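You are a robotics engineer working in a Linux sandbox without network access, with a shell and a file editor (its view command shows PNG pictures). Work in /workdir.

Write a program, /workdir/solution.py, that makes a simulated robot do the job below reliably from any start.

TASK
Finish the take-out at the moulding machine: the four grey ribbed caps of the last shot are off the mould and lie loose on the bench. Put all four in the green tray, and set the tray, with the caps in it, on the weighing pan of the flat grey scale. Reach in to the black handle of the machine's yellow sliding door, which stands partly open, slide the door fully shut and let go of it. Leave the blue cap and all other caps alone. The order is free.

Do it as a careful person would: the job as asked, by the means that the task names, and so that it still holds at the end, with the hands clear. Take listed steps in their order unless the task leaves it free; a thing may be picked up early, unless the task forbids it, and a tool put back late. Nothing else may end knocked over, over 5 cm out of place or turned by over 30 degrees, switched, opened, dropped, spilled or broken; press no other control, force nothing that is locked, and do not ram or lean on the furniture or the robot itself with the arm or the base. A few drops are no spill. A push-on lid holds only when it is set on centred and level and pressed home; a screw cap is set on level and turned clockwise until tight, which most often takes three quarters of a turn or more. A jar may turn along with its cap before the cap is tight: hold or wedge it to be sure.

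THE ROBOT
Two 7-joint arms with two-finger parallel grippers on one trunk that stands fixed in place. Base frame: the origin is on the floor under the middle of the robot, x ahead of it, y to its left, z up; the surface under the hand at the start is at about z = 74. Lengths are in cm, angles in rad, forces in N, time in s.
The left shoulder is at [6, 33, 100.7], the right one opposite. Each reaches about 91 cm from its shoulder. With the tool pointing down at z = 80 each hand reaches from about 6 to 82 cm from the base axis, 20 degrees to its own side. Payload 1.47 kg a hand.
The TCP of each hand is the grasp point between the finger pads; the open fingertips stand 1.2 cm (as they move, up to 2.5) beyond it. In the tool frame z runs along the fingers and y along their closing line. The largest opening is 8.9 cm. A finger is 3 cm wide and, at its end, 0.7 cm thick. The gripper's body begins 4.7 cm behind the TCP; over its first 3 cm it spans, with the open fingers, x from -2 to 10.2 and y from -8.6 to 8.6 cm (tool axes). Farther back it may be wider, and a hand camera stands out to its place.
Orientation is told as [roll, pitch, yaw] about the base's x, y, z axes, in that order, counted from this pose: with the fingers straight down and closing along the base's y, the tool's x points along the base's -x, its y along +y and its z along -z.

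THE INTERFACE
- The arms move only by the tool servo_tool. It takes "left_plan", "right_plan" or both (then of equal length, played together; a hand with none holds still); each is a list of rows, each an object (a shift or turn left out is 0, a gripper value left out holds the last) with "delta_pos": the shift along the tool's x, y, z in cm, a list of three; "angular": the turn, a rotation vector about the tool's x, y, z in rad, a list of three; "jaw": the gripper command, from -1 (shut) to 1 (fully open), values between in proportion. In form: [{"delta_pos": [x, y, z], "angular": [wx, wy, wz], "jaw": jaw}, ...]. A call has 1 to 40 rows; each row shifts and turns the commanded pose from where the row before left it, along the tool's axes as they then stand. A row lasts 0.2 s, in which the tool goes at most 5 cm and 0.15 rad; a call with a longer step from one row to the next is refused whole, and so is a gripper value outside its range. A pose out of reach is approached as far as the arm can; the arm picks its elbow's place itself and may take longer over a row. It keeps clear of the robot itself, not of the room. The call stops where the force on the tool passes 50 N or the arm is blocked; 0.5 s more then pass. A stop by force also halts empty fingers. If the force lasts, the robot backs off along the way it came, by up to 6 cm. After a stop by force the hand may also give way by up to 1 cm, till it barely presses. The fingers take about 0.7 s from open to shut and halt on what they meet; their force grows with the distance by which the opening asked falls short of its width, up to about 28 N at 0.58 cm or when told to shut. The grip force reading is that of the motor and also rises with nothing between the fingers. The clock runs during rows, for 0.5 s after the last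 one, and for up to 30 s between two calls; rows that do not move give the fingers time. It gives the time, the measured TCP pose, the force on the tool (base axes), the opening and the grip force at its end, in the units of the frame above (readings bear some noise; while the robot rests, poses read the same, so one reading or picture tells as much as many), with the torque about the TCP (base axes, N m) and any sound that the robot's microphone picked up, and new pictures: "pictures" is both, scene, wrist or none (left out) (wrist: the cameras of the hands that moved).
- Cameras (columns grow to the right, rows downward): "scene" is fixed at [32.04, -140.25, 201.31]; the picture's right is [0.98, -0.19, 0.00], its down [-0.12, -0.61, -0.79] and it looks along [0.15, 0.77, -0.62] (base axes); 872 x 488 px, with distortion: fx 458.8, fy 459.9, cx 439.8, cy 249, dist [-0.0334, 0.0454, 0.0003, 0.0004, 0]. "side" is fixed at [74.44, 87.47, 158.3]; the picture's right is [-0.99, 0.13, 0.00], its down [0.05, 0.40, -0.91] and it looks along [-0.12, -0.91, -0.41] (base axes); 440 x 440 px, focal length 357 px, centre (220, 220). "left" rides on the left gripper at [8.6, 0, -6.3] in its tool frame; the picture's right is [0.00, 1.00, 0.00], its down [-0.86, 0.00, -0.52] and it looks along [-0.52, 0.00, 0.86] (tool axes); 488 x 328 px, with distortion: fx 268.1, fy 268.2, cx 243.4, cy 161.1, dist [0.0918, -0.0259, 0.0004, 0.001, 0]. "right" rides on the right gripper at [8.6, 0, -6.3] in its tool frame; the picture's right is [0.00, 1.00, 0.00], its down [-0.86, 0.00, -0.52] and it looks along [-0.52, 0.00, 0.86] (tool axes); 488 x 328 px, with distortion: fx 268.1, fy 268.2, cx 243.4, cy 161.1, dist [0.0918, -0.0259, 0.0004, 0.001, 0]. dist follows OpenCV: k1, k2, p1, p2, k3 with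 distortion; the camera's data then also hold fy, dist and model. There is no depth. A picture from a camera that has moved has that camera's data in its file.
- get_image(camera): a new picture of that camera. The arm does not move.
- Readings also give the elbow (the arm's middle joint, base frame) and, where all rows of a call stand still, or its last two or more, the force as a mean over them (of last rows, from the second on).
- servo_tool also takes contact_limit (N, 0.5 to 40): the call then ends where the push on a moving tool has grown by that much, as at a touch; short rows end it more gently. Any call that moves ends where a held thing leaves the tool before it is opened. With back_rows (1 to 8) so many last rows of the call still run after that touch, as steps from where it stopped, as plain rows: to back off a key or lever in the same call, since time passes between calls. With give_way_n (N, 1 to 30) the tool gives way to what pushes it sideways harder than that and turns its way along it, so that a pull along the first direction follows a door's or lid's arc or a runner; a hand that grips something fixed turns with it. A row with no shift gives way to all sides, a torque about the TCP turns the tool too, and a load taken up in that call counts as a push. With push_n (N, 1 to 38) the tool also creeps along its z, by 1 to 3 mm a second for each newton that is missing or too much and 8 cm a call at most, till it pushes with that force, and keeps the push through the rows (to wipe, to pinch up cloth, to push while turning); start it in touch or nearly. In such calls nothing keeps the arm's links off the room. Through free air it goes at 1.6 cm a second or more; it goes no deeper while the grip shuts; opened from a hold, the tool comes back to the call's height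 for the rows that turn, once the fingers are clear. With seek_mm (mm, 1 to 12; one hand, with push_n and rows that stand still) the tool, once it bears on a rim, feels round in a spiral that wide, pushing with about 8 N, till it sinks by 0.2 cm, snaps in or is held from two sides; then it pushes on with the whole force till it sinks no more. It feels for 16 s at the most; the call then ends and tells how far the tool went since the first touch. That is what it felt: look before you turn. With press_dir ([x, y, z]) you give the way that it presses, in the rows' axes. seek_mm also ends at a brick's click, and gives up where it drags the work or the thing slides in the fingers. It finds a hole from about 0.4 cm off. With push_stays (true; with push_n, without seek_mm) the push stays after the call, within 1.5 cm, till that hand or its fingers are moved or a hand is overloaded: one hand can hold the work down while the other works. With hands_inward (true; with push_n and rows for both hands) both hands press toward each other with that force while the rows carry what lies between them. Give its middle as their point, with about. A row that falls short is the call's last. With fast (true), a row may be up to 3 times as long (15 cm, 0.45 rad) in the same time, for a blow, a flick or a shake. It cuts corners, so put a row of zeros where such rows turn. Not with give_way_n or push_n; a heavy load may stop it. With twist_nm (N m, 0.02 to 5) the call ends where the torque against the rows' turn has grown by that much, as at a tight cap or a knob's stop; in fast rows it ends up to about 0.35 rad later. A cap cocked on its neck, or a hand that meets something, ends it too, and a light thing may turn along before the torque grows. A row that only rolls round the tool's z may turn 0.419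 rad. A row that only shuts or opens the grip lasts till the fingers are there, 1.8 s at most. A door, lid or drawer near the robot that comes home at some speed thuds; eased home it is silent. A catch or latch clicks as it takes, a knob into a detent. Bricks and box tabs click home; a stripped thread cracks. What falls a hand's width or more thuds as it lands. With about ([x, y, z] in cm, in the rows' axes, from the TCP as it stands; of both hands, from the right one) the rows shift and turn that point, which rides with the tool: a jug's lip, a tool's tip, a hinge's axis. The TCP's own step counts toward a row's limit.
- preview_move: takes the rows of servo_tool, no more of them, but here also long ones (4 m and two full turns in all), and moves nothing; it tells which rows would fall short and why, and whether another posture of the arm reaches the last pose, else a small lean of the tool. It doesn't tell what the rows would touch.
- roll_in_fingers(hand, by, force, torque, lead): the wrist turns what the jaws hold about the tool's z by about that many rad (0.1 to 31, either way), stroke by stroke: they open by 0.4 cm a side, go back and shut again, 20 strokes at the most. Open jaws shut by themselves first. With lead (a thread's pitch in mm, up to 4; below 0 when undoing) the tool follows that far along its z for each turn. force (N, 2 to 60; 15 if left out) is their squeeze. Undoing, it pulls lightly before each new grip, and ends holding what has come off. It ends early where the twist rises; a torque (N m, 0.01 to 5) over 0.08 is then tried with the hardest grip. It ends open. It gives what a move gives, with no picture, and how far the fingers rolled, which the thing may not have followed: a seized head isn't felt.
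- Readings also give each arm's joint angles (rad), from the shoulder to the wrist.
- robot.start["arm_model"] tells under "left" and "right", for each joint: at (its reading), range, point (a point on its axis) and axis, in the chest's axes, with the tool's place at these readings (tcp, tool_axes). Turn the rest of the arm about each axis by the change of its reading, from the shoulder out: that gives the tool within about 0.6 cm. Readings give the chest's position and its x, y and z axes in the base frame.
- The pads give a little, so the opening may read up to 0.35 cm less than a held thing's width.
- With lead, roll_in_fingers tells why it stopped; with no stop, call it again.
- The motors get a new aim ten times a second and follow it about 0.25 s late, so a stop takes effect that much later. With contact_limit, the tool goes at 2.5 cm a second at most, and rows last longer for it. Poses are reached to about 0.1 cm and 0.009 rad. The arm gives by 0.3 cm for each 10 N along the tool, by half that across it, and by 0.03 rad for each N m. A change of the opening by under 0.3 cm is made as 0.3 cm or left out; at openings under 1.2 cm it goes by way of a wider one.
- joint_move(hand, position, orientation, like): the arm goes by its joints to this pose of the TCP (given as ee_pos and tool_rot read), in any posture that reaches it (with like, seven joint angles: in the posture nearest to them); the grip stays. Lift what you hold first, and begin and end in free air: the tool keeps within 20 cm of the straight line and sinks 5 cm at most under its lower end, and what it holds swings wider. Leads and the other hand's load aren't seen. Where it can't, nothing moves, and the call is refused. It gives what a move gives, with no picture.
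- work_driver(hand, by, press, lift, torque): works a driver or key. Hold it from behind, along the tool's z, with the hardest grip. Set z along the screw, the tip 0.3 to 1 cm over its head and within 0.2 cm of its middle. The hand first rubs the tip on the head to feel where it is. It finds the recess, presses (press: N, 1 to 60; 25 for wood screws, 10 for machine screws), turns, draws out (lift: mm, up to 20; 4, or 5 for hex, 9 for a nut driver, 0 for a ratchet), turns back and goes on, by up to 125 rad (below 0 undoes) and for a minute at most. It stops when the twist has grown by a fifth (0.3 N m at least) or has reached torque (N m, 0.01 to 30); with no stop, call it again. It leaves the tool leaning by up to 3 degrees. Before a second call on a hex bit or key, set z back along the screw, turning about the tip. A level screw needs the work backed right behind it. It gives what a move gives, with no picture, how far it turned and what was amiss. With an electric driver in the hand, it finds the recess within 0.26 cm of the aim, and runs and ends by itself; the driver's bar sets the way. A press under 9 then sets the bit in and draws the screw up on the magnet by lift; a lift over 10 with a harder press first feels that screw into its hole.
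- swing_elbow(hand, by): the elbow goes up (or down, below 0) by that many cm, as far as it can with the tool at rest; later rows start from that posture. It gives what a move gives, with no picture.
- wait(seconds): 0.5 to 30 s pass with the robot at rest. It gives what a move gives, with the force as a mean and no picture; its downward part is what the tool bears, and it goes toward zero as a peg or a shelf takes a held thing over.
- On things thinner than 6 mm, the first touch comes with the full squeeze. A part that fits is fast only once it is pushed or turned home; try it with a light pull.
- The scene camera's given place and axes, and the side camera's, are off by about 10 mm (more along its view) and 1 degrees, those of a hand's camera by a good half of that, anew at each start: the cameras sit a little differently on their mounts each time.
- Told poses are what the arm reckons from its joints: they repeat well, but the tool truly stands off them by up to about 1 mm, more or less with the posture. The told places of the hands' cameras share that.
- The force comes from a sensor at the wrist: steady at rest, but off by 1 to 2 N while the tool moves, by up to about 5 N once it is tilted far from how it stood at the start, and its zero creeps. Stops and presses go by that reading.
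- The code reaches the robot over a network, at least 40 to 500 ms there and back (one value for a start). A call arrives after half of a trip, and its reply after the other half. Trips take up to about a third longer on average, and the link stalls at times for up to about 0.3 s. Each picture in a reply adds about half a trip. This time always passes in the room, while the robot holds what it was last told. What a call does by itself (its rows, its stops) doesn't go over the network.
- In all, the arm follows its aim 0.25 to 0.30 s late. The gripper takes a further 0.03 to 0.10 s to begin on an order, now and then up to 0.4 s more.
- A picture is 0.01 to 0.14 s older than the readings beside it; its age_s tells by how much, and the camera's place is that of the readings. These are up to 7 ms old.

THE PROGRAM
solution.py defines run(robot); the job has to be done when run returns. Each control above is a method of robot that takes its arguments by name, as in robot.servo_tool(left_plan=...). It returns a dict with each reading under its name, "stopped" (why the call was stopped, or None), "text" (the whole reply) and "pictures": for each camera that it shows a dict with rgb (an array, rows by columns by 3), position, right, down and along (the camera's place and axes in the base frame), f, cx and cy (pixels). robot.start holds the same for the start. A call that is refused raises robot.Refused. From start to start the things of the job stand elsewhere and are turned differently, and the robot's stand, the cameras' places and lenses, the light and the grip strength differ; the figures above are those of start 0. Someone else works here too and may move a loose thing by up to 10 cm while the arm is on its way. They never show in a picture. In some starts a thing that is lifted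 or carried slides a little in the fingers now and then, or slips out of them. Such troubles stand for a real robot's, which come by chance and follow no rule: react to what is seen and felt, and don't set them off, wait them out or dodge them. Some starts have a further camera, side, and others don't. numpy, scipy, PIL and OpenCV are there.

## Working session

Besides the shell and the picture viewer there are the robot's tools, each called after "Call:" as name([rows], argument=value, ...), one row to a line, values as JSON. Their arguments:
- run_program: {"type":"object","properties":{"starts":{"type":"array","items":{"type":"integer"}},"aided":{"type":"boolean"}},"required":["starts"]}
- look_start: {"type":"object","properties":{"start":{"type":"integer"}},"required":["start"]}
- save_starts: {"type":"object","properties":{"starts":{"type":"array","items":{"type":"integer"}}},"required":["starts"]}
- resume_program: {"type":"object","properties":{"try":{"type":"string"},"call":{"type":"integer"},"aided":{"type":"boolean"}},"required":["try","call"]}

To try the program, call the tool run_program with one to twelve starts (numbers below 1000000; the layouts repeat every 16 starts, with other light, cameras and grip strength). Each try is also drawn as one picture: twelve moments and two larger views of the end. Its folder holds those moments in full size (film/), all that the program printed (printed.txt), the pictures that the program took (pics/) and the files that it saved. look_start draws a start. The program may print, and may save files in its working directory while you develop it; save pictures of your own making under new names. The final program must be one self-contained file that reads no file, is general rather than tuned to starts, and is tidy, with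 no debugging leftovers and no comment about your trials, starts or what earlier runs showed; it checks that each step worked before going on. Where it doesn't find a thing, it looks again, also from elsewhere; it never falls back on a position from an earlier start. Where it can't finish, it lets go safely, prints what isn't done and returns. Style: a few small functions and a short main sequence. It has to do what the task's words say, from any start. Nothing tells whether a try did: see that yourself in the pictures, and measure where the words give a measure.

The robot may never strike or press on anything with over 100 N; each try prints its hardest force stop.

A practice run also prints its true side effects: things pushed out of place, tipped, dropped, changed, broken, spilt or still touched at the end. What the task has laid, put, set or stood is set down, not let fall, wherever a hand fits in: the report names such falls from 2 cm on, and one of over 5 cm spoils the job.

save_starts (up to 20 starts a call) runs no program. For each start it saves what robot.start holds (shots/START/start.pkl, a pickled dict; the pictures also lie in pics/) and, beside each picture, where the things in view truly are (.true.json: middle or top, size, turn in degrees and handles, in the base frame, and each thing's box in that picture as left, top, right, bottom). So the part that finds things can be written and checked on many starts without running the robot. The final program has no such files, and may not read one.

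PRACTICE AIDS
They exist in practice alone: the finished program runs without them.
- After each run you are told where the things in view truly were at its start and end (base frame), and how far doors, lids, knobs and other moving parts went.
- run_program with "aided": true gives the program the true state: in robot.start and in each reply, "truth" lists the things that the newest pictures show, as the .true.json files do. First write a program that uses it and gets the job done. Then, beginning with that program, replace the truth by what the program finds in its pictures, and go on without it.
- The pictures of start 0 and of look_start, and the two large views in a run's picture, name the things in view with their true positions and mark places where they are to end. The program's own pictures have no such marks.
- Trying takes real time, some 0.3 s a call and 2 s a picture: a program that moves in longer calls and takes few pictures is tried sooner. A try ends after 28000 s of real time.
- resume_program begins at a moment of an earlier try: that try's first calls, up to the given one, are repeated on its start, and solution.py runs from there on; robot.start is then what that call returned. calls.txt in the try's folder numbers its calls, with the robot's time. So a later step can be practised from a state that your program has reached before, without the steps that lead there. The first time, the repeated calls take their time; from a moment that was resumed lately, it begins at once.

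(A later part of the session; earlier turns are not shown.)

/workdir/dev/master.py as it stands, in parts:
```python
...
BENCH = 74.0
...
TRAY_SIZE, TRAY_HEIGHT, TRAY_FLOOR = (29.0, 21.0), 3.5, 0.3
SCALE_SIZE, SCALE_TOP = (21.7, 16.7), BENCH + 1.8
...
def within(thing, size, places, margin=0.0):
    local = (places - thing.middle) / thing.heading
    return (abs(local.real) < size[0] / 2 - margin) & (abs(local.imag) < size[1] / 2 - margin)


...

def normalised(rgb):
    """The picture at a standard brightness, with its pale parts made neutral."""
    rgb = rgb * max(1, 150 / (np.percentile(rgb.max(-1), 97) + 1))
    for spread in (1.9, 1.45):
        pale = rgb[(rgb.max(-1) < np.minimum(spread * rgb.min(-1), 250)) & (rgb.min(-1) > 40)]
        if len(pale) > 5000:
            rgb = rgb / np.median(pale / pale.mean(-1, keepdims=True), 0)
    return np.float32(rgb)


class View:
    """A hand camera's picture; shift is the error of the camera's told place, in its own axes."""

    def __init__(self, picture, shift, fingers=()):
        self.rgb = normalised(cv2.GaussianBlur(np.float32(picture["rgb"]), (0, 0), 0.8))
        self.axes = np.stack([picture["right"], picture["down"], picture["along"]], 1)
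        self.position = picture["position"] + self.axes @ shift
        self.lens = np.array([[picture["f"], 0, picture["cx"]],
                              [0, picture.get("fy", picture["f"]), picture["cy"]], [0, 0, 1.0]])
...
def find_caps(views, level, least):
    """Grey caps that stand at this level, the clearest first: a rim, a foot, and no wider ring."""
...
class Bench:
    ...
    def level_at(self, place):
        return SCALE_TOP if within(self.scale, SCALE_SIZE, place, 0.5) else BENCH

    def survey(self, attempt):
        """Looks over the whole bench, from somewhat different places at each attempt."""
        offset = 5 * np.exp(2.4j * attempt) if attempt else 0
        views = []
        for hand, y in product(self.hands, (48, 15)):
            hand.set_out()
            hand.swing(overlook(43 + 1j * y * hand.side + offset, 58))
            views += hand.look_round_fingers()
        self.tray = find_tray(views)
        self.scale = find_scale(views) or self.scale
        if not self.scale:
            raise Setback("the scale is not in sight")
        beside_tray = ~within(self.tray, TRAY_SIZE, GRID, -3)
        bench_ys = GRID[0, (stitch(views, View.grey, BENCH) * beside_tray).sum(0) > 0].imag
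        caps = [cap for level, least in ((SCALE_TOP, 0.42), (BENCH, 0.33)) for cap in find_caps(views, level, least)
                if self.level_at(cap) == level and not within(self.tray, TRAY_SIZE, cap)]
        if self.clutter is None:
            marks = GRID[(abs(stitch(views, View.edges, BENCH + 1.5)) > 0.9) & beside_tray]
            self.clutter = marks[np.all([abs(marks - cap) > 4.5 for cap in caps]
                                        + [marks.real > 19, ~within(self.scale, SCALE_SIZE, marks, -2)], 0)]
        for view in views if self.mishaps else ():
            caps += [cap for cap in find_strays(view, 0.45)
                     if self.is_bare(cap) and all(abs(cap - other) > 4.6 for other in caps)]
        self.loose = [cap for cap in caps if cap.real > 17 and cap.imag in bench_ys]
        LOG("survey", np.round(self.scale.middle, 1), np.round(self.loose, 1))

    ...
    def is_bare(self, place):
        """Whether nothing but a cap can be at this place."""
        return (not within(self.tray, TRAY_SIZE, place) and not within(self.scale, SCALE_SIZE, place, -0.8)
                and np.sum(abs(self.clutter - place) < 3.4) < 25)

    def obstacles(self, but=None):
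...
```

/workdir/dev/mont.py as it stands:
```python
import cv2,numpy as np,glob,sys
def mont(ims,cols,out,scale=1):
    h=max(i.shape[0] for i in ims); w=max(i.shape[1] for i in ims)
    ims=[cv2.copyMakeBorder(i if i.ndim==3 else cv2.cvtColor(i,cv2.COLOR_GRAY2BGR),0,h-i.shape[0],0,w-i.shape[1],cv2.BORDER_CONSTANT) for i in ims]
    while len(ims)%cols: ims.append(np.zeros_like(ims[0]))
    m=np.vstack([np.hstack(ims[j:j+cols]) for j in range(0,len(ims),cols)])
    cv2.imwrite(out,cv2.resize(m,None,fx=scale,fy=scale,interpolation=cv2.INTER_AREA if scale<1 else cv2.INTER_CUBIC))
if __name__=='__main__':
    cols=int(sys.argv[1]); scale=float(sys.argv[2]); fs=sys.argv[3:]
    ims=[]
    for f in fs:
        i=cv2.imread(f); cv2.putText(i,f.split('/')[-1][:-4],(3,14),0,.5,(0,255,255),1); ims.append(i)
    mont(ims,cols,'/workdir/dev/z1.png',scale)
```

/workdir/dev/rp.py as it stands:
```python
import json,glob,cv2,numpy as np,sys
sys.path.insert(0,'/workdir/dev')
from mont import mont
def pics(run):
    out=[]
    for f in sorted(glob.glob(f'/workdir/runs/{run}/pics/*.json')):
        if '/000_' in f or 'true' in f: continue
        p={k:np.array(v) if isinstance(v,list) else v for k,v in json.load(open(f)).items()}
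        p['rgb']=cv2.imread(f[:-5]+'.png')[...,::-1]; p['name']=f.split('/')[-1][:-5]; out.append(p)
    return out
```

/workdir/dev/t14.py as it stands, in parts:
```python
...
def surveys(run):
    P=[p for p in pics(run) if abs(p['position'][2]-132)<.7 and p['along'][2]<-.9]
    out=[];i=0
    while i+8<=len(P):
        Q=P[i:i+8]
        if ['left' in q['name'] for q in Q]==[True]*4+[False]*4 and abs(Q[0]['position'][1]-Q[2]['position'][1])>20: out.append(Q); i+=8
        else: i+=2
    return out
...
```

View /workdir/dev/z1.png

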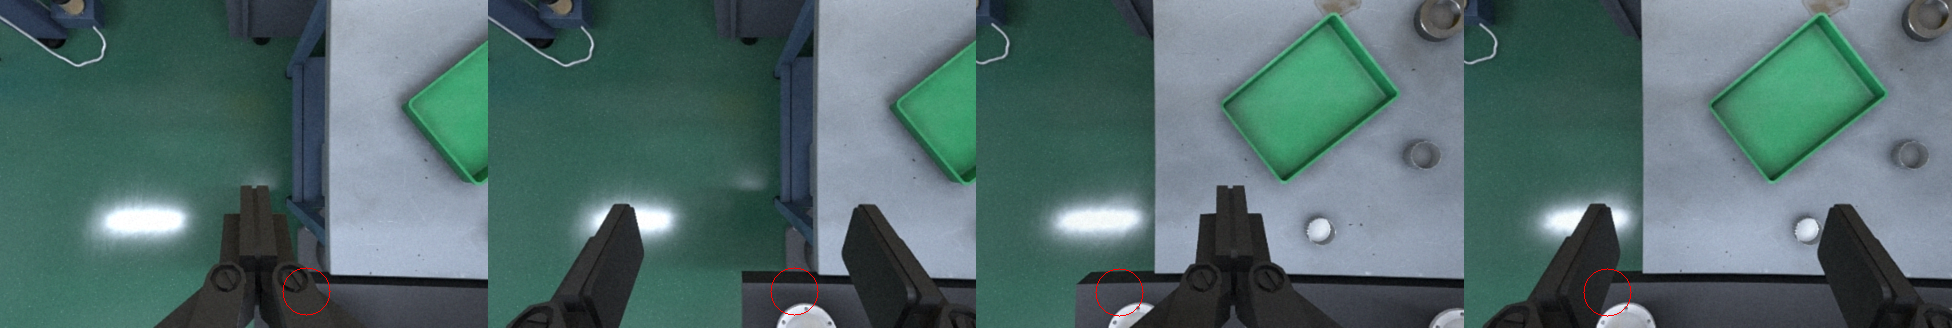

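```bash
cd /workdir && python3 - <<'E'
s=open('dev/master.py').read()
old='''        caps = [cap for level, least in ((SCALE_TOP, 0.42), (BENCH, 0.33)) for cap in find_caps(views, level, least)
                if self.level_at(cap) == level and not within(self.tray, TRAY_SIZE, cap)]
'''
new='''        caps = [cap for level, least in ((SCALE_TOP, 0.42), (BENCH, max(0.33 - 0.03 * attempt, 0.24)))
                for cap in find_caps(views, level, least)
                if self.level_at(cap) == level and not within(self.tray, TRAY_SIZE, cap)]
'''
assert old in s
open('dev/master.py','w').write(s.replace(old,new))
E
cat dev/master.py dev/inject.py > solution.py && python3 -c "import ast;ast.parse(open('solution.py').read())"
```

```text
(no output)
```

Call:
run_program(starts=[609,999998,713,400010,2065,2036,2092,2067])

```text
start 609: the program ran to its end; ended at 644 s after 366 calls; force stops 0; side effects: none; picture: runs/029_start609/film.png
truly, at the start (base frame, cm): moulded cap from the upper near mould core middle [22.5, 50.4, 75.3], turned 144.0 degrees; green cap tray middle [50.7, 42.2, 75.7], turned 71.0 degrees; moulded cap from the upper far mould core middle [22.4, 29.4, 75.3], turned -68.0 degrees; moulded cap from the lower near mould core middle [51.0, 18.9, 75.3], turned -7.0 degrees; moulded cap from the lower far mould core middle [39.4, -18.4, 75.3], turned -142.0 degrees; bench scale pan top [52.8, 3.0, 75.8], turned -90.0 degrees; yellow safety door middle [95.6, 83.6, 151.0], slid to 20.0 (shut 0.0, open 82.0)
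truly, at the end (base frame, cm): moulded cap from the upper near mould core middle [50.3, -3.6, 77.5], turned 101.0 degrees; green cap tray middle [54.4, 3.2, 77.5], turned 90.0 degrees; moulded cap from the upper far mould core middle [50.2, 13.1, 77.5], turned -52.0 degrees; moulded cap from the lower near mould core middle [58.7, 10.7, 77.5], turned 0.0 degrees; moulded cap from the lower far mould core middle [58.4, -4.6, 77.5], turned -120.0 degrees; bench scale pan top [52.8, 3.0, 75.8], turned -90.0 degrees; yellow safety door middle [95.6, 63.6, 151.0], slid to 0.0 (shut 0.0, open 82.0)
truly, parts that move: yellow safety door slides from 0 (shut) to 820 (open) mm: 200 at the start, -0 to 200 on the way, 0 at the end; mould open key slides from 0 (shut) to 2 (open) mm: -0 at the start, -0 to -0 on the way, -0 at the end; nozzle in key slides from 0 (shut) to 2 (open) mm: -0 at the start, -0 to -0 on the way, -0 at the end; lube key slides from 0 (shut) to 2 (open) mm: -0 at the start, -0 to -0 on the way, -0 at the end; temperature minus key slides from 0 (shut) to 2 (open) mm: -0 at the start, -0 to -0 on the way, -0 at the end; dose minus key slides from 0 (shut) to 2 (open) mm: -0 at the start, -0 to -0 on the way, -0 at the end; speed page key slides from 0 (shut) to 2 (open) mm: -0 at the start, -0 to -0 on the way, -0 at the end; temp page key slides from 0 (shut) to 2 (open) mm: -0 at the start, -0 to -0 on the way, -0 at the end
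bring_cap: slipped (injected)
bring_cap: slipped (injected)
bring_cap: slipped (injected)
clear_bench: not all caps are in the tray yet
clear_bench: slipped (injected)
clear_bench: slipped (injected)

start 999998: the program ran to its end; ended at 311 s after 184 calls; force stops 0; side effects: none; picture: runs/029_start999998/film.png
truly, at the start (base frame, cm): moulded cap from the upper near mould core middle [29.7, 5.6, 75.3], turned -139.0 degrees; green cap tray middle [49.4, -15.3, 75.7], turned 75.0 degrees; moulded cap from the upper far mould core middle [25.0, -5.6, 75.3], turned -83.0 degrees; moulded cap from the lower near mould core middle [41.7, -38.4, 75.3], turned 102.0 degrees; moulded cap from the lower far mould core middle [25.1, -51.9, 75.3], turned -71.0 degrees; bench scale pan top [52.8, -52.0, 75.8], turned -90.0 degrees; yellow safety door middle [95.6, 28.6, 151.0], slid to 20.0 (shut 0.0, open 82.0)
truly, at the end (base frame, cm): moulded cap from the upper near mould core middle [53.9, -42.7, 77.5], turned -142.0 degrees; green cap tray middle [54.7, -52.2, 77.5], turned 89.0 degrees; moulded cap from the upper far mould core middle [50.2, -59.3, 77.5], turned -77.0 degrees; moulded cap from the lower near mould core middle [59.1, -60.5, 77.5], turned 116.0 degrees; moulded cap from the lower far mould core middle [57.5, -52.6, 77.5], turned -8.0 degrees; bench scale pan top [52.8, -52.0, 75.8], turned -90.0 degrees; yellow safety door middle [95.6, 8.6, 151.0], slid to -0.0 (shut 0.0, open 82.0)
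truly, parts that move: yellow safety door slides from 0 (shut) to 820 (open) mm: 200 at the start, 0 to 200 on the way, -0 at the end; mould open key slides from 0 (shut) to 2 (open) mm: -0 at the start, -0 to -0 on the way, -0 at the end; nozzle in key slides from 0 (shut) to 2 (open) mm: -0 at the start, -0 to -0 on the way, -0 at the end; semi-auto key slides from 0 (shut) to 2 (open) mm: -0 at the start, -0 to -0 on the way, -0 at the end; lube key slides from 0 (shut) to 2 (open) mm: -0 at the start, -0 to -0 on the way, -0 at the end; cycle start key slides from 0 (shut) to 2 (open) mm: -0 at the start, -0 to -0 on the way, -0 at the end; temperature minus key slides from 0 (shut) to 2 (open) mm: -0 at the start, -0 to -0 on the way, -0 at the end; dose minus key slides from 0 (shut) to 2 (open) mm: -0 at the start, -0 to -0 on the way, -0 at the end
bring_cap: slipped (injected)
bring_cap: slipped (injected)
bring_cap: slipped (injected)

start 713: the program ran to its end; ended at 579 s after 321 calls; force stops 0; side effects: none; picture: runs/029_start713/film.png
truly, at the start (base frame, cm): moulded cap from the upper near mould core middle [36.4, 58.4, 75.3], turned -147.0 degrees; green cap tray middle [51.2, 32.8, 75.7], turned -97.0 degrees; moulded cap from the upper far mould core middle [23.5, 47.1, 75.3], turned -12.0 degrees; moulded cap from the lower near mould core middle [22.2, 0.1, 75.3], turned -111.0 degrees; moulded cap from the lower far mould core middle [29.3, 19.2, 75.3], turned -14.0 degrees; bench scale pan top [52.8, 3.0, 75.8], turned -90.0 degrees; yellow safety door middle [95.6, 83.6, 151.0], slid to 20.0 (shut 0.0, open 82.0)
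truly, at the end (base frame, cm): moulded cap from the upper near mould core middle [49.5, 13.9, 77.5], turned -140.0 degrees; green cap tray middle [54.3, 3.6, 77.5], turned -89.0 degrees; moulded cap from the upper far mould core middle [57.3, -1.4, 77.5], turned -24.0 degrees; moulded cap from the lower near mould core middle [49.0, 3.2, 77.5], turned -103.0 degrees; moulded cap from the lower far mould core middle [51.3, -3.1, 77.5], turned -3.0 degrees; bench scale pan top [52.8, 3.0, 75.8], turned -90.0 degrees; yellow safety door middle [95.6, 63.6, 151.0], slid to -0.0 (shut 0.0, open 82.0)
truly, parts that move: yellow safety door slides from 0 (shut) to 820 (open) mm: 200 at the start, -0 to 200 on the way, -0 at the end; mould open key slides from 0 (shut) to 2 (open) mm: -0 at the start, -0 to -0 on the way, -0 at the end; nozzle in key slides from 0 (shut) to 2 (open) mm: -0 at the start, -0 to -0 on the way, -0 at the end; semi-auto key slides from 0 (shut) to 2 (open) mm: -0 at the start, -0 to -0 on the way, -0 at the end; lube key slides from 0 (shut) to 2 (open) mm: -0 at the start, -0 to -0 on the way, -0 at the end; cycle start key slides from 0 (shut) to 2 (open) mm: -0 at the start, -0 to -0 on the way, -0 at the end; temperature minus key slides from 0 (shut) to 2 (open) mm: -0 at the start, -0 to -0 on the way, -0 at the end; dose minus key slides from 0 (shut) to 2 (open) mm: -0 at the start, -0 to -0 on the way, -0 at the end
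bring_cap: slipped (injected)
bring_cap: slipped (injected)
clear_bench: the tray is not where it was seen
clear_bench: slipped (injected)
clear_bench: slipped (injected)

start 400010: the program ran to its end; ended at 586 s after 364 calls; force stops 0; side effects: none; picture: runs/029_start400010/film.png
truly, at the start (base frame, cm): moulded cap from the upper near mould core middle [22.3, -6.5, 75.3], turned -33.0 degrees; green cap tray middle [47.9, -5.6, 75.7], turned 93.0 degrees; moulded cap from the upper far mould core middle [26.2, -18.9, 75.3], turned 0.0 degrees; moulded cap from the lower near mould core middle [47.1, -33.1, 75.3], turned 168.0 degrees; moulded cap from the lower far mould core middle [25.7, -48.6, 75.3], turned -146.0 degrees; bench scale pan top [52.8, -47.0, 75.8], turned -90.0 degrees; yellow safety door middle [95.6, 33.6, 151.0], slid to 20.0 (shut 0.0, open 82.0)
truly, at the end (base frame, cm): moulded cap from the upper near mould core middle [59.5, -38.1, 77.5], turned -86.0 degrees; green cap tray middle [54.1, -46.6, 77.5], turned 90.0 degrees; moulded cap from the upper far mould core middle [56.9, -54.0, 77.5], turned -2.0 degrees; moulded cap from the lower near mould core middle [48.7, -39.1, 77.5], turned -131.0 degrees; moulded cap from the lower far mould core middle [51.7, -47.4, 77.5], turned -94.0 degrees; bench scale pan top [52.8, -47.0, 75.8], turned -90.0 degrees; yellow safety door middle [95.6, 13.6, 151.0], slid to -0.0 (shut 0.0, open 82.0)
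truly, parts that move: yellow safety door slides from 0 (shut) to 820 (open) mm: 200 at the start, -0 to 200 on the way, -0 at the end; mould open key slides from 0 (shut) to 2 (open) mm: -0 at the start, -0 to -0 on the way, -0 at the end; nozzle in key slides from 0 (shut) to 2 (open) mm: -0 at the start, -0 to -0 on the way, -0 at the end; semi-auto key slides from 0 (shut) to 2 (open) mm: -0 at the start, -0 to -0 on the way, -0 at the end; lube key slides from 0 (shut) to 2 (open) mm: -0 at the start, -0 to -0 on the way, -0 at the end; cycle start key slides from 0 (shut) to 2 (open) mm: -0 at the start, -0 to -0 on the way, -0 at the end; temperature minus key slides from 0 (shut) to 2 (open) mm: -0 at the start, -0 to -0 on the way, -0 at the end; dose minus key slides from 0 (shut) to 2 (open) mm: -0 at the start, -0 to -0 on the way, -0 at the end
bring_cap: slipped (injected)
bring_cap: slipped (injected)
bring_cap: the cap is not where it was seen
clear_bench: slipped (injected)
clear_bench: the tray is not where it was seen
clear_bench: slipped (injected)

start 2065: the program ran to its end; ended at 584 s after 313 calls; force stops 0; side effects: green cap tray was let fall 3 cm into its place; picture: runs/029_start2065/film.png
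truly, at the start (base frame, cm): moulded cap from the upper near mould core middle [22.5, 50.4, 75.3], turned 144.0 degrees; green cap tray middle [50.7, 42.2, 75.7], turned 71.0 degrees; moulded cap from the upper far mould core middle [22.4, 29.4, 75.3], turned -68.0 degrees; moulded cap from the lower near mould core middle [51.0, 18.9, 75.3], turned -7.0 degrees; moulded cap from the lower far mould core middle [39.4, -18.4, 75.3], turned -142.0 degrees; bench scale pan top [52.8, 3.0, 75.8], turned -90.0 degrees; yellow safety door middle [95.6, 83.6, 151.0], slid to 20.0 (shut 0.0, open 82.0)
truly, at the end (base frame, cm): moulded cap from the upper near mould core middle [59.3, -2.6, 77.5], turned 129.0 degrees; green cap tray middle [55.1, 3.8, 77.5], turned 90.0 degrees; moulded cap from the upper far mould core middle [49.7, -2.4, 77.5], turned -26.0 degrees; moulded cap from the lower near mould core middle [49.1, 13.2, 77.5], turned 33.0 degrees; moulded cap from the lower far mould core middle [59.2, 13.1, 77.5], turned -79.0 degrees; bench scale pan top [52.8, 3.0, 75.8], turned -90.0 degrees; yellow safety door middle [95.6, 63.6, 151.0], slid to 0.0 (shut 0.0, open 82.0)
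truly, parts that move: yellow safety door slides from 0 (shut) to 820 (open) mm: 200 at the start, -0 to 200 on the way, 0 at the end; emergency stop button slides from 0 (shut) to 6 (open) mm: 0 at the start, 0 to 0 on the way, 0 at the end; mould open key slides from 0 (shut) to 2 (open) mm: -0 at the start, -0 to -0 on the way, -0 at the end; nozzle in key slides from 0 (shut) to 2 (open) mm: -0 at the start, -0 to -0 on the way, -0 at the end; semi-auto key slides from 0 (shut) to 2 (open) mm: -0 at the start, -0 to -0 on the way, -0 at the end; lube key slides from 0 (shut) to 2 (open) mm: -0 at the start, -0 to -0 on the way, -0 at the end; cycle start key slides from 0 (shut) to 2 (open) mm: -0 at the start, -0 to -0 on the way, -0 at the end; temperature minus key slides from 0 (shut) to 2 (open) mm: -0 at the start, -0 to -0 on the way, -0 at the end
clear_bench: the tray is not where it was seen
clear_bench: the tray is not where it was seen
clear_bench: slipped (injected)
clear_bench: slipped (injected)

start 2036: the program ran to its end; ended at 592 s after 295 calls; force stops 0; side effects: none; picture: runs/029_start2036/film.png
truly, at the start (base frame, cm): moulded cap from the upper near mould core middle [21.0, -17.7, 75.3], turned 162.0 degrees; green cap tray middle [49.0, -20.0, 75.7], turned -90.0 degrees; moulded cap from the upper far mould core middle [31.0, -29.9, 75.3], turned -116.0 degrees; moulded cap from the lower near mould core middle [29.4, -18.6, 75.3], turned 172.0 degrees; moulded cap from the lower far mould core middle [25.7, -50.9, 75.3], turned -52.0 degrees; bench scale pan top [52.8, -52.0, 75.8], turned -90.0 degrees; yellow safety door middle [95.6, 28.6, 151.0], slid to 20.0 (shut 0.0, open 82.0)
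truly, at the end (base frame, cm): moulded cap from the upper near mould core middle [50.1, -60.4, 77.5], turned 171.0 degrees; green cap tray middle [54.4, -51.7, 77.5], turned -89.0 degrees; moulded cap from the upper far mould core middle [60.7, -46.4, 77.5], turned -140.0 degrees; moulded cap from the lower near mould core middle [58.7, -59.9, 77.5], turned 150.0 degrees; moulded cap from the lower far mould core middle [49.5, -44.3, 77.5], turned 17.0 degrees; bench scale pan top [52.8, -52.0, 75.8], turned -90.0 degrees; yellow safety door middle [95.6, 8.6, 151.0], slid to -0.0 (shut 0.0, open 82.0)
truly, parts that move: yellow safety door slides from 0 (shut) to 820 (open) mm: 200 at the start, -0 to 200 on the way, -0 at the end; mould open key slides from 0 (shut) to 2 (open) mm: -0 at the start, -0 to -0 on the way, -0 at the end; nozzle in key slides from 0 (shut) to 2 (open) mm: -0 at the start, -0 to -0 on the way, -0 at the end; semi-auto key slides from 0 (shut) to 2 (open) mm: -0 at the start, -0 to -0 on the way, -0 at the end; lube key slides from 0 (shut) to 2 (open) mm: -0 at the start, -0 to -0 on the way, -0 at the end; cycle start key slides from 0 (shut) to 2 (open) mm: -0 at the start, -0 to -0 on the way, -0 at the end; temperature minus key slides from 0 (shut) to 2 (open) mm: -0 at the start, -0 to -0 on the way, -0 at the end; dose minus key slides from 0 (shut) to 2 (open) mm: -0 at the start, -0 to -0 on the way, -0 at the end
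bring_cap: slipped (injected)
bring_stray: slipped (injected)
bring_cap: slipped (injected)
clear_bench: slipped (injected)
clear_bench: slipped (injected)

start 2092: the program ran to its end; ended at 342 s after 181 calls; force stops 0; side effects: none; picture: runs/029_start2092/film.png
truly, at the start (base frame, cm): moulded cap from the upper near mould core middle [27.8, -5.2, 75.3], turned -80.0 degrees; green cap tray middle [54.8, -2.2, 75.7], turned -52.0 degrees; moulded cap from the upper far mould core middle [43.5, -25.6, 75.3], turned -97.0 degrees; moulded cap from the lower near mould core middle [28.1, -41.6, 75.3], turned 98.0 degrees; moulded cap from the lower far mould core middle [39.5, -70.8, 75.3], turned -104.0 degrees; bench scale pan top [52.8, -57.0, 75.8], turned -90.0 degrees; yellow safety door middle [95.6, 23.6, 151.0], slid to 20.0 (shut 0.0, open 82.0)
truly, at the end (base frame, cm): moulded cap from the upper near mould core middle [50.1, -64.5, 77.5], turned -164.0 degrees; green cap tray middle [54.7, -56.9, 77.5], turned -90.0 degrees; moulded cap from the upper far mould core middle [49.8, -49.6, 77.5], turned -89.0 degrees; moulded cap from the lower near mould core middle [58.7, -64.6, 77.5], turned 58.0 degrees; moulded cap from the lower far mould core middle [58.9, -49.6, 77.5], turned -28.0 degrees; bench scale pan top [52.8, -57.0, 75.8], turned -90.0 degrees; yellow safety door middle [95.6, 3.6, 151.0], slid to -0.0 (shut 0.0, open 82.0)
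truly, parts that move: yellow safety door slides from 0 (shut) to 820 (open) mm: 200 at the start, -0 to 200 on the way, -0 at the end; mould open key slides from 0 (shut) to 2 (open) mm: -0 at the start, -0 to -0 on the way, -0 at the end; nozzle in key slides from 0 (shut) to 2 (open) mm: -0 at the start, -0 to -0 on the way, -0 at the end; semi-auto key slides from 0 (shut) to 2 (open) mm: -0 at the start, -0 to -0 on the way, -0 at the end; lube key slides from 0 (shut) to 2 (open) mm: -0 at the start, -0 to -0 on the way, -0 at the end; cycle start key slides from 0 (shut) to 2 (open) mm: -0 at the start, -0 to -0 on the way, -0 at the end; temperature minus key slides from 0 (shut) to 2 (open) mm: -0 at the start, -0 to -0 on the way, -0 at the end; dose minus key slides from 0 (shut) to 2 (open) mm: -0 at the start, -0 to -0 on the way, -0 at the end
bring_cap: slipped (injected)

start 2067: the program ran to its end; ended at 2439 s after 1379 calls; force stops 0; side effects: none; picture: runs/029_start2067/film.png
truly, at the start (base frame, cm): moulded cap from the upper near mould core middle [35.0, 7.5, 75.3], turned -142.0 degrees; green cap tray middle [45.1, -14.4, 75.7], turned 178.0 degrees; moulded cap from the upper far mould core middle [23.0, -15.3, 75.3], turned -94.0 degrees; moulded cap from the lower near mould core middle [47.3, -38.3, 75.3], turned -54.0 degrees; moulded cap from the lower far mould core middle [27.5, -47.7, 75.3], turned -171.0 degrees; bench scale pan top [52.8, -52.0, 75.8], turned -90.0 degrees; yellow safety door middle [95.6, 28.6, 151.0], slid to 20.0 (shut 0.0, open 82.0)
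truly, at the end (base frame, cm): moulded cap from the upper near mould core middle [60.9, -41.8, 80.1], turned 112.0 degrees; green cap tray middle [54.8, -52.2, 77.5], turned 90.0 degrees; moulded cap from the upper far mould core middle [59.8, -56.7, 77.5], turned -130.0 degrees; moulded cap from the lower near mould core middle [52.1, -54.0, 77.5], turned -35.0 degrees; moulded cap from the lower far mould core middle [60.9, -43.6, 77.5], turned -170.0 degrees; bench scale pan top [52.8, -52.0, 75.8], turned -90.0 degrees; yellow safety door middle [95.6, 8.6, 151.0], slid to -0.0 (shut 0.0, open 82.0)
truly, parts that move: yellow safety door slides from 0 (shut) to 820 (open) mm: 200 at the start, -0 to 200 on the way, -0 at the end; mould open key slides from 0 (shut) to 2 (open) mm: -0 at the start, -0 to -0 on the way, -0 at the end; nozzle in key slides from 0 (shut) to 2 (open) mm: -0 at the start, -0 to -0 on the way, -0 at the end; semi-auto key slides from 0 (shut) to 2 (open) mm: -0 at the start, -0 to -0 on the way, -0 at the end; lube key slides from 0 (shut) to 2 (open) mm: -0 at the start, -0 to -0 on the way, -0 at the end; cycle start key slides from 0 (shut) to 2 (open) mm: -0 at the start, -0 to -0 on the way, -0 at the end; temperature minus key slides from 0 (shut) to 2 (open) mm: -0 at the start, -0 to -0 on the way, -0 at the end; dose minus key slides from 0 (shut) to 2 (open) mm: -0 at the start, -0 to -0 on the way, -0 at the end
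bring_cap: slipped (injected)
bring_cap: slipped (injected)
clear_bench: not all caps are in the tray yet
bring_cap: no way was found to bring the cap to the tray
bring_cap: the cap is not where it was seen
clear_bench: not all caps are in the tray yet
bring_cap: the cap is not where it was seen
bring_stray: the fingers shut to 0.0 cm
bring_stray: the fingers shut to 0.0 cm
bring_stray: the fingers shut to 0.0 cm
bring_stray: the fingers shut to 0.0 cm
bring_stray: the fingers shut to 0.0 cm
bring_stray: the fingers shut to 0.0 cm
clear_bench: not all caps are in the tray yet
bring_stray: the fingers shut to 0.0 cm
bring_stray: the fingers shut to 0.0 cm
bring_stray: the fingers shut to 0.0 cm
bring_stray: the fingers shut to 0.0 cm
bring_stray: the fingers shut to 0.0 cm
bring_stray: the fingers shut to 0.0 cm
clear_bench: not all caps are in the tray yet
bring_stray: the fingers shut to 0.0 cm
bring_stray: the fingers shut to 0.0 cm
bring_stray: the fingers shut to 0.0 cm
bring_stray: the fingers shut to 0.0 cm
bring_stray: the fingers shut to 0.0 cm
bring_stray: the fingers shut to 0.0 cm
clear_bench: not all caps are in the tray yet
bring_stray: the fingers shut to 0.0 cm
bring_stray: the fingers shut to 0.0 cm
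bring_stray: the fingers shut to 0.0 cm
bring_stray: the fingers shut to 0.0 cm
bring_stray: the fingers shut to 0.0 cm
bring_stray: the fingers shut to 0.0 cm
bring_cap: the cap is not where it was seen
clear_bench: slipped (injected)
bring_stray: the fingers shut to 0.0 cm
bring_stray: the fingers shut to 0.0 cm
bring_stray: the fingers shut to 0.0 cm
bring_stray: the fingers shut to 0.0 cm
bring_stray: the fingers shut to 0.0 cm
bring_stray: the fingers shut to 0.0 cm
bring_cap: the cap is not where it was seen
bring_cap: the cap is not where it was seen
bring_cap: the cap is not where it was seen
clear_bench: slipped (injected)
bring_stray: the fingers shut to 0.0 cm
bring_stray: the fingers shut to 0.0 cm
bring_stray: the fingers shut to 0.0 cm
bring_stray: the fingers shut to 0.0 cm
bring_stray: the fingers shut to 0.0 cm
bring_stray: the fingers shut to 0.0 cm
```

```bash
cd /workdir && grep -v "^      " runs/029_start2067/log.txt | grep -v "  tray \|  gap" | sed -n 1,60p | cut -c1-170; ls runs/029_start2067/pics | grep png | head -50 | tr '\n' ' '
```

```text
handle 88.2 -18.9 [ 90.6 -19.4 122.2   3.1   1.6]
door 11.2 False False
door 8.9 True True
  scale 0.84 (51.4-52.4j) -1.0
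  peaks 28.2-46.4j:0.74 24.2-15.4j:0.71 35.8+6.2j:0.63 47.8-39.0j:0.55
  peaks 27.8-47.4j:0.73 23.4-15.4j:0.73 35.2+7.4j:0.70 48.0-38.8j:0.60
survey (51.4-52.4j) [27.8-47.4j 23.4-15.4j 35.2 +7.4j 48. -38.8j]
  in tray []
cap (27.8-47.4j) right 0.0 [2.5 0. ] [38.1 -9.8 77.   4.1  0. ]
  peaks 28.2-48.4j:0.55
  in tray [8.-3.5j]
cap (23.4-15.4j) right 0.3 [3.1 0. ] [ 53.1 -10.4  77.    4.1   0. ]
  peaks 23.0-15.4j:0.55
  in tray [-7.8-4.1j  8. -3.7j]
cap (35.2+7.4j) right 0.1 [4.1 0. ] [ 37.7 -18.8  77.    4.1   0. ]
  peaks 35.2+7.4j:0.62
INJECT drop cap 13 17 [ 37.  -11.3  81.2   4.1   0. ]
SETBACK bring_cap: slipped (injected)
  in tray [ 8.5-3.j  -7.6-4.1j]
  peaks 37.2-11.2j:0.43
  in tray [ 8.5-3.j  -7.8-4.1j]
cap (48-38.8j) right 0.6 [1.9 0. ] [ 52.7 -19.4  77.    4.1   0. ]
  peaks 47.4-38.2j:0.55
INJECT drop cap 30 40 [ 51.3 -24.5  81.3   3.5  -0. ]
SETBACK bring_cap: slipped (injected)
  in tray [ 8.6-3.2j -7.8-4.4j -5.2+7.3j]
  peaks 49.8-22.6j:0.44
  in tray [ 8.7-3.j  -7.8-4.1j -5.1+7.4j]
SETBACK clear_bench: not all caps are in the tray yet
  scale 0.84 (51.4-52.4j) -1.0
  peaks 53.4-10.8j:0.63 30.4+51.8j:0.60 50.0-22.0j:0.58 37.4-11.6j:0.51
  peaks 30.4+51.6j:0.65 50.4-23.4j:0.59 53.8-10.8j:0.58 37.4-10.6j:0.45
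  peaks 28.4+37.0j:0.47
  peaks
  peaks 68.0-21.2j:0.52
  peaks 67.8-20.8j:0.52
  peaks 42.0-52.0j:0.59 50.2-22.2j:0.57
  peaks 42.0-52.0j:0.60 50.2-22.4j:0.57
  peaks 50.2-23.0j:0.70 41.6-51.6j:0.58 13.0+30.8j:0.45
  peaks 50.2-23.0j:0.71 41.8-51.6j:0.57
survey (51.4-52.4j) [30.4+51.6j 28.4+37.j ]
  in tray [ 8.6-3.2j -5.2+7.3j -7.6-4.4j]
  peaks 49.8-22.6j:0.47
  in tray [ 8.6-3.2j -5.2+7.3j -7.6-4.4j]
  peaks 37.2-11.2j:0.34 49.4-23.4j:0.24
  in tray [ 8.8-3.1j -7.8-4.4j -5.2+7.3j]
INJECT tray belief shifted for cap (-5.3-6.9j)
  preview fails left [30.4 51.6 76.7  4.7  0. ] [ 32.4 -25.8  77.    1.9   0. ]
  preview fails left [30.4 51.6 76.7  5.1  0. ] [ 32.4 -25.8  77.    1.9   0. ]
  preview fails left [30.4 51.6 76.7  2.1  0. ] [ 32.4 -25.8  77.    1.9   0. ]
  preview fails left [30.4 51.6 76.7  4.7  0. ] [ 33.4 -25.8  77.    1.1   0. ]
  preview fails left [30.4 51.6 76.7  4.7  0. ] [ 33.4 -25.8  77.    1.7   0. ]
  preview fails left [30.4 51.6 76.7  5.1  0. ] [ 33.4 -25.8  77.    1.1   0. ]
  preview fails left [30.4 51.6 76.7  5.1  0. ] [ 33.4 -25.8  77.    1.7   0. ]
  preview fails left [30.4 51.6 76.7  2.1  0. ] [ 33.4 -25.8  77.    1.1   0. ]
  preview fails left [30.4 51.3 77.   4.7  0.2] [ 32.4 -25.5  77.3   1.5   0.2]
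  preview fails left [30.4 51.6 76.7  2.1  0. ] [ 33.4 -25.8  77.    1.7   0. ]
  preview fails left [30.4 51.3 77.   4.7  0.2] [ 33.3 -25.6  77.3   2.1   0.2]
  preview fails left [30.3 51.9 77.   1.9  0.2] [ 32.4 -25.5  77.3   1.5   0.2]
  preview fails left [30.6 51.4 77.   5.3  0.2] [ 32.4 -25.5  77.3   1.5   0.2]
000_left.png 000_right.png 000_scene.png 000_side.png 009_left.png 013_left.png 016_left.png 023_right.png 028_right.png 031_right.png 036_right.png 038_right.png 054_right.png 056_right.png 064_left.png 067_left.png 072_left.png 074_left.png 081_right.png 084_right.png 088_right.png 091_right.png 095_right.png 1000_right.png 1004_right.png 100_right.png 1018_left.png 1020_left.png 1024_left.png 1026_left.png 1032_right.png 1034_right.png 1038_right.png 1040_right.png 1044_right.png 1047_right.png 1052_left.png 1065_right.png 1068_right.png 1071_right.png 1082_right.png 1085_right.png 1088_right.png 1100_right.png 1103_right.png 1106_right.png 1117_right.png 1120_right.png 1123_right.png 1134_right.png 
```

```bash
cd /workdir/dev && python3 - <<'E'
import t14, master, master_v2
from rp import *
from master import *
Q=t14.surveys('029_start2067')[1]
rows=[]
for M in (master_v2,master):
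    rows.append(np.hstack([np.uint8(np.clip(M.View(Q[k],np.zeros(3)).rgb,0,255))[...,::-1] for k in (0,1,2,4)]))
cv2.imwrite('z1.png',cv2.resize(np.vstack([np.hstack([Q[k]['rgb'][...,::-1] for k in (0,1,2,4)])]+rows),None,fx=.7,fy=.7,interpolation=cv2.INTER_AREA))
print(Q[0]['rgb'][60:160,50:200].reshape(-1,3).mean(0))
E
grep -v "^      " ../runs/029_start2067/log.txt | grep -v "  tray \|  gap\|preview\|in tray" | sed -n 42,85p | cut -c1-150
```

```text
[52.87993333 87.58686667 75.58466667]
SETBACK bring_cap: the cap is not where it was seen
  REFUSED [23.68 36.69 92.15  3.14  0.55] it found no way there; nothing moved
  peaks 12.6+33.6j:0.25
SETBACK clear_bench: not all caps are in the tray yet
  scale 0.83 (51.4-52.4j) -1.0
  peaks 50.0-21.8j:0.61 37.4-11.6j:0.59 53.4-11.0j:0.55
  peaks 50.4-22.8j:0.63 53.8-11.2j:0.51 36.8-12.2j:0.50
  peaks
  peaks
  peaks
  peaks
  peaks 42.2-52.0j:0.59 50.4-22.2j:0.51 37.8-10.0j:0.46
  peaks 42.2-52.2j:0.58 50.4-22.2j:0.52
  peaks 50.2-23.0j:0.58 41.8-55.2j:0.55 61.4-52.2j:0.45
  peaks 50.2-23.0j:0.66 41.8-55.2j:0.55 73.6-4.4j:0.47
survey (51.4-52.4j) [73.6-4.4j]
  REFUSED [23.68 36.69 92.15  3.14  0.55] it found no way there; nothing moved
  peaks 12.6+33.6j:0.25
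  peaks 37.0-10.8j:0.36 50.0-23.0j:0.35
  peaks 50.0-22.8j:0.51 53.0-11.0j:0.22
  peaks 37.2-11.2j:0.38 49.4-23.4j:0.22
cap (73.6-4.4j) right 3.9 [4.1  0.45] [ 37.4 -20.3  77.4   4.3   0.4]
  peaks
SETBACK bring_cap: the cap is not where it was seen
  peaks 74.6-24.0j:0.35 68.2-22.6j:0.28 75.4-7.0j:0.27
  peaks 69.8-25.4j:0.33 75.0-21.8j:0.30 75.4-3.4j:0.30
cap (75.4-3.4j) right 4.8 [3.7  0.45] [ 37.7 -19.2  77.4   4.7   0.4]
SETBACK bring_stray: the fingers shut to 0.0 cm
  peaks 74.8-23.4j:0.43 68.6-22.2j:0.33 75.2-2.8j:0.29
  peaks 74.6-21.8j:0.43 68.6-21.8j:0.35 75.2-2.6j:0.25
INJECT tray belief shifted for cap (2.3-4.3j)
cap (75.2-2.6j) right 3.8 [3.1  0.45] [ 40.  -23.5  77.4   4.7   0.4]
SETBACK bring_stray: the fingers shut to 0.0 cm
  peaks 74.8-21.6j:0.41 68.8-21.8j:0.34 75.6-6.6j:0.30
  peaks 69.8-25.2j:0.36 74.6-22.4j:0.35 75.2-3.2j:0.29
cap (75.2-3.2j) right 4.5 [3.7  0.45] [ 37.5 -20.2  77.4   4.3   0.4]
SETBACK bring_stray: the fingers shut to 0.0 cm
  peaks 74.4-22.4j:0.41 68.4-22.0j:0.35 75.2-2.8j:0.26
  peaks 74.8-21.6j:0.46 68.8-21.6j:0.37 75.6-6.8j:0.29
cap (75.6-6.8j) right 7.8 [4.3  0.45] [ 37.6 -18.3  77.4   1.7   0.4]
SETBACK bring_stray: the fingers shut to 0.0 cm
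  peaks 70.0-25.4j:0.40 75.4-3.2j:0.33 74.8-25.0j:0.30
  peaks 74.2-22.0j:0.43 68.6-22.2j:0.35 75.2-2.8j:0.28
cap (75.2-2.8j) right 3.7 [3.3  0.45] [ 38.5 -19.3  77.4   4.3   0.4]
```

View /workdir/dev/z1.png

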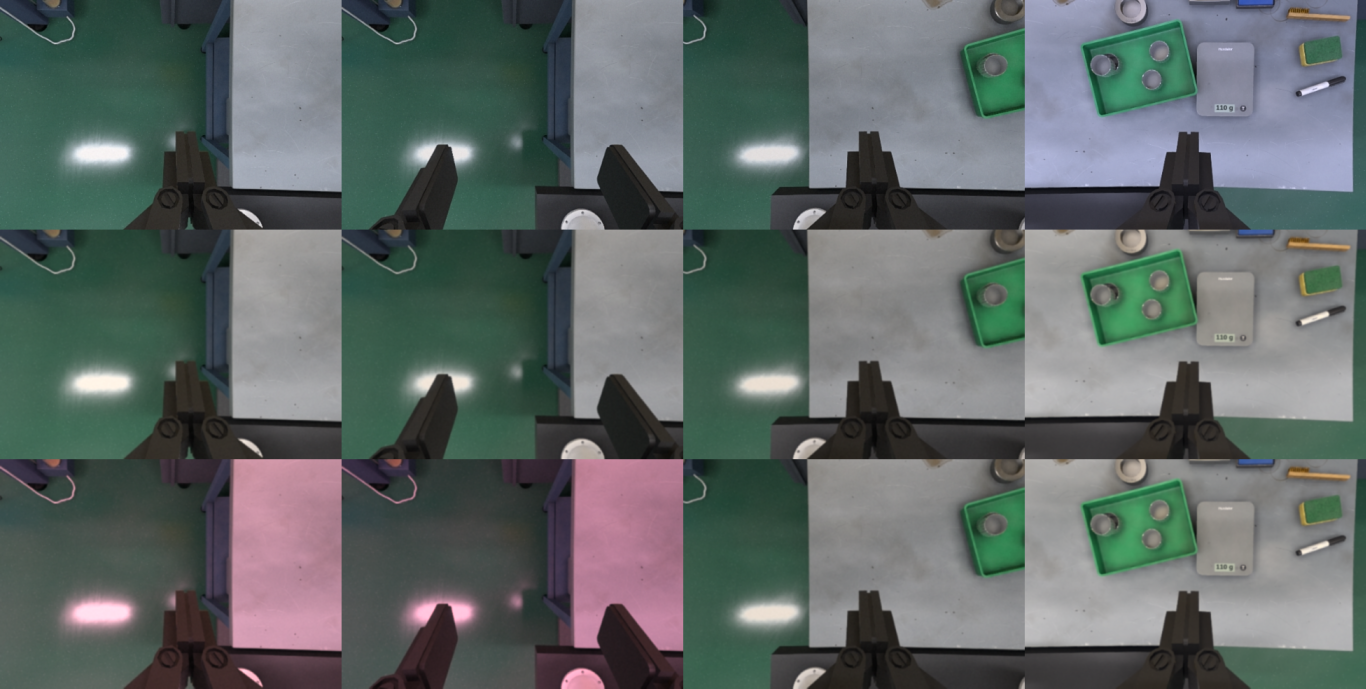

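```bash
cd /workdir/dev && python3 - <<'E'
s=open('master.py').read()
old=s[s.index('def normalised'):s.index('class View')]
new='''def normalised(rgb):
    """The picture at a standard brightness, with its bright and pale parts made neutral."""
    rgb = rgb * max(1, 150 / (np.percentile(rgb.max(-1), 97) + 1))
    low, high = rgb.min(-1), rgb.max(-1)
    pale = rgb[(low > 0.6 * np.percentile(low, 95)) & (high < np.minimum(1.6 * low, 250))]
    return np.float32(rgb / np.median(pale / pale.mean(-1, keepdims=True), 0) if len(pale) > 5000 else rgb)


'''
s=s.replace(old,new)
old='''        """Whether nothing but a cap can be at this place."""
        return (not within(self.tray, TRAY_SIZE, place) and not within(self.scale, SCALE_SIZE, place, -0.8)
                and np.sum(abs(self.clutter - place) < 3.4) < 25)
'''
new='''        """Whether nothing but a cap can be at this place, and it has not been tried too often."""
        return (not within(self.tray, TRAY_SIZE, place) and not within(self.scale, SCALE_SIZE, place, -0.8)
                and np.sum(abs(self.clutter - place) < 3.4) < 25
                and sum(abs(mishap - place) < 3 for mishap in self.mishaps) < 4)
'''
assert old in s
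s=s.replace(old,new)
open('master.py','w').write(s)
E
cat > t39.py <<'E'
# gains chosen by the old and the new white balance over all recorded pictures
import sys
from rp import *
import master, master_v2
from multiprocessing import Pool
def job(run):
    out=[]
    P=pics(run)
    for p in P:
        b=cv2.GaussianBlur(np.float32(p['rgb']),(0,0),.8)[::1]
        g=[]
        for f in (master_v2.white_balanced,master.normalised):
            x=f(b).reshape(-1,3).mean(0)/b.reshape(-1,3).mean(0); g.append(x/x.mean())
        kind='door' if p['along'][2]>-.7 and p['position'][2]>125 else 'survey' if p['position'][2]>125 else 'insp' if p['position'][2]>100 else 'hover'
        out.append((run,p['name'],kind,g))
    res=[]
    for cam in('left','right'):
        S=[o for o in out if cam in o[1] and o[2] in('survey','insp')]
        ref=np.median([o[3][1] for o in S],0)
        res+=[(o[0][4:]+'/'+o[1],o[2],abs(o[3][0]/ref-1).max(),abs(o[3][1]/ref-1).max()) for o in out if cam in o[1]]
    return res
if __name__=='__main__':
    runs=[r.split('/')[-1] for r in sorted(glob.glob('/workdir/runs/021_*')+glob.glob('/workdir/runs/029_*'))]
    with Pool(2) as pool: R=sum(pool.map(job,runs),[])
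    for kind in('door','survey','insp','hover'):
        for k,n in((2,'old'),(3,'new')):
            r=sorted([x for x in R if x[1]==kind],key=lambda x:x[k])
            print(kind,n,len(r),'med %.3f p90 %.3f'%(r[len(r)//2][k],r[int(len(r)*.9)][k]),*[f'{x[0]}:{x[k]:.2f}' for x in r[-4:]])
E
python3 t39.py; python3 t35.py | grep -v _v2
```

```text
door old 146 med 0.030 p90 0.085 start604/056_right:0.10 start610/055_right:0.10 start2/055_right:0.10 start2092/034_right:0.11
door new 146 med 0.013 p90 0.034 start608/035_right:0.05 start2067/036_right:0.06 start2092/034_right:0.08 start601/025_left:0.11
survey old 376 med 0.002 p90 0.005 start609/052_left:0.08 start609/058_left:0.08 start609/060_left:0.08 start999998/062_left:0.10
survey new 376 med 0.001 p90 0.003 start2067/028_right:0.01 start2/028_right:0.01 start606/028_right:0.01 start2092/027_right:0.01
insp old 454 med 0.003 p90 0.012 start609/158_left:0.08 start609/161_left:0.08 start609/178_left:0.08 start609/181_left:0.08
insp new 454 med 0.002 p90 0.010 start2067/806_right:0.01 start2067/639_right:0.01 start2067/351_right:0.01 start2067/975_right:0.01
hover old 125 med 0.006 p90 0.083 start609/124_left:0.08 start609/142_left:0.08 start609/166_left:0.08 start2067/1232_left:0.09
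hover new 125 med 0.006 p90 0.022 start999998/199_right:0.04 start610/175_right:0.04 start2067/1208_left:0.19 start2067/1232_left:0.19
('blue', 'master', 'same') 168 
('bright', 'master', 'new') 2 ['start210/013_left', 'start2/013_left']
('bright', 'master', 'off') 5 ['start203/026_left', 'start207/028_left', 'start601/027_left', 'start602/053_right']
('bright', 'master', 'same') 161 
('dark', 'master', 'same') 168 
('green', 'master', 'same') 168 
('magenta', 'master', 'same') 168 
('none', 'master', 'same') 168 
('orange', 'master', 'off') 2 ['start601/025_left', 'start601/027_left']
('orange', 'master', 'same') 166 
```

```bash
cd /workdir/dev && python3 t37.py 021_start609,029_start2067,029_start2065,029_start999998 none master; python3 t37.py 021_start604,021_start607 dark,orange,blue,green,magenta,bright master
```

```text
609 none    er cal22 [-0.2  0.   1. ][ 0.5 -0.3  0.9] T0.80 50.6+42.2j S0.54 51.2+3.0j C 0.61 0.60 0.57 0.55 n01234 h 0.34 0.36 0.33 0.30
2067 none    er cal22 [-0.9  0.5 -0.4][ 0.4  0.5 -0.2] T0.91 45.6-14.8j S0.84 51.4-52.2j C 0.73 0.71 0.70 0.56 n03333 h - 0.55 0.55 0.13
2065 none    er cal22 [0.5 0.1 0.5][-0.5 -0.   0.9] T0.90 50.4+43.2j S0.58 50.8+4.2j C 0.75 0.70 0.63 0.58 n01234 h 0.53 0.63 0.64 0.55
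999998 none    er cal12 [-0.1  0.4  1.2][-0.4 -0.2  0.8] T0.85 50.0-15.2j S0.71 51.4-51.8j C 0.78 0.72 0.59 0.44 n01122 h 0.52 0.53 0.55 0.55
604 dark    er cal22 [0.1 0.7 0.8][-0.  -0.7  0.3] T0.90 54.6-2.0j S0.71 50.8-56.6j C 0.69 0.63 0.47 0.31 n01234 h 0.41 0.38 0.42 0.44
604 orange  er cal22 [0.1 0.7 0.8][-0.  -0.7  0.3] T0.89 54.6-2.0j S0.77 50.8-56.6j C 0.73 0.66 0.51 0.38 n01234 h 0.48 0.44 0.49 0.50
604 blue    er cal22 [0.1 0.7 0.8][-0.  -0.7  0.3] T0.52 54.4-1.6j S0.77 50.8-56.6j C 0.70 n466913 h - - - 0.50
604 green   er cal22 [0.1 0.7 0.8][-0.  -0.7  0.3] T0.90 54.6-2.0j S0.77 50.8-56.6j C 0.74 0.66 0.51 0.38 n01234 h 0.48 0.44 0.49 0.50
604 magenta er cal22 [0.1 0.7 0.8][-0.  -0.7  0.3] T0.90 54.6-2.0j S0.77 50.8-56.6j C 0.74 0.66 0.51 0.38 n01234 h 0.48 0.44 0.49 0.50
604 bright  er cal22 [0.1 0.7 0.8][-0.  -0.7  0.3] T0.90 54.6-2.0j S0.77 50.8-56.6j C 0.69 0.57 0.52 0.39 n01234 h 0.49 0.45 0.50 0.51
607 dark    er cal22 [ 0.1 -0.2 -1. ][-0.   0.2  0.8] T0.89 44.0+34.4j S0.63 50.8+3.2j C 0.74 0.69 0.67 0.62 n01234 h 0.41 0.43 0.45 0.44
607 orange  er cal22 [ 0.1 -0.2 -1. ][-0.   0.2  0.8] T0.89 44.0+34.4j S0.69 50.8+3.2j C 0.75 0.74 0.71 0.70 n01234 h 0.47 0.50 0.51 0.51
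607 blue    er cal22 [ 0.1 -0.2 -1. ][-0.   0.2  0.8] T0.11 44.0+34.6j S0.69 50.8+3.2j C 0.76 n2019181920 h - - - -
607 green   er cal22 [ 0.1 -0.2 -1. ][-0.   0.2  0.8] T0.89 44.0+34.4j S0.69 50.8+3.2j C 0.76 0.74 0.70 0.70 n01234 h 0.47 0.50 0.51 0.51
607 magenta er cal22 [ 0.1 -0.2 -1. ][-0.   0.2  0.8] T0.89 44.0+34.4j S0.69 50.8+3.2j C 0.76 0.74 0.71 0.70 n01234 h 0.47 0.50 0.51 0.51
607 bright  er cal22 [ 0.1 -0.2 -1. ][-0.   0.2  0.8] T0.89 44.0+34.4j S0.69 50.8+3.2j C 0.74 0.71 0.71 0.70 n01234 h 0.48 0.51 0.52 0.53
```

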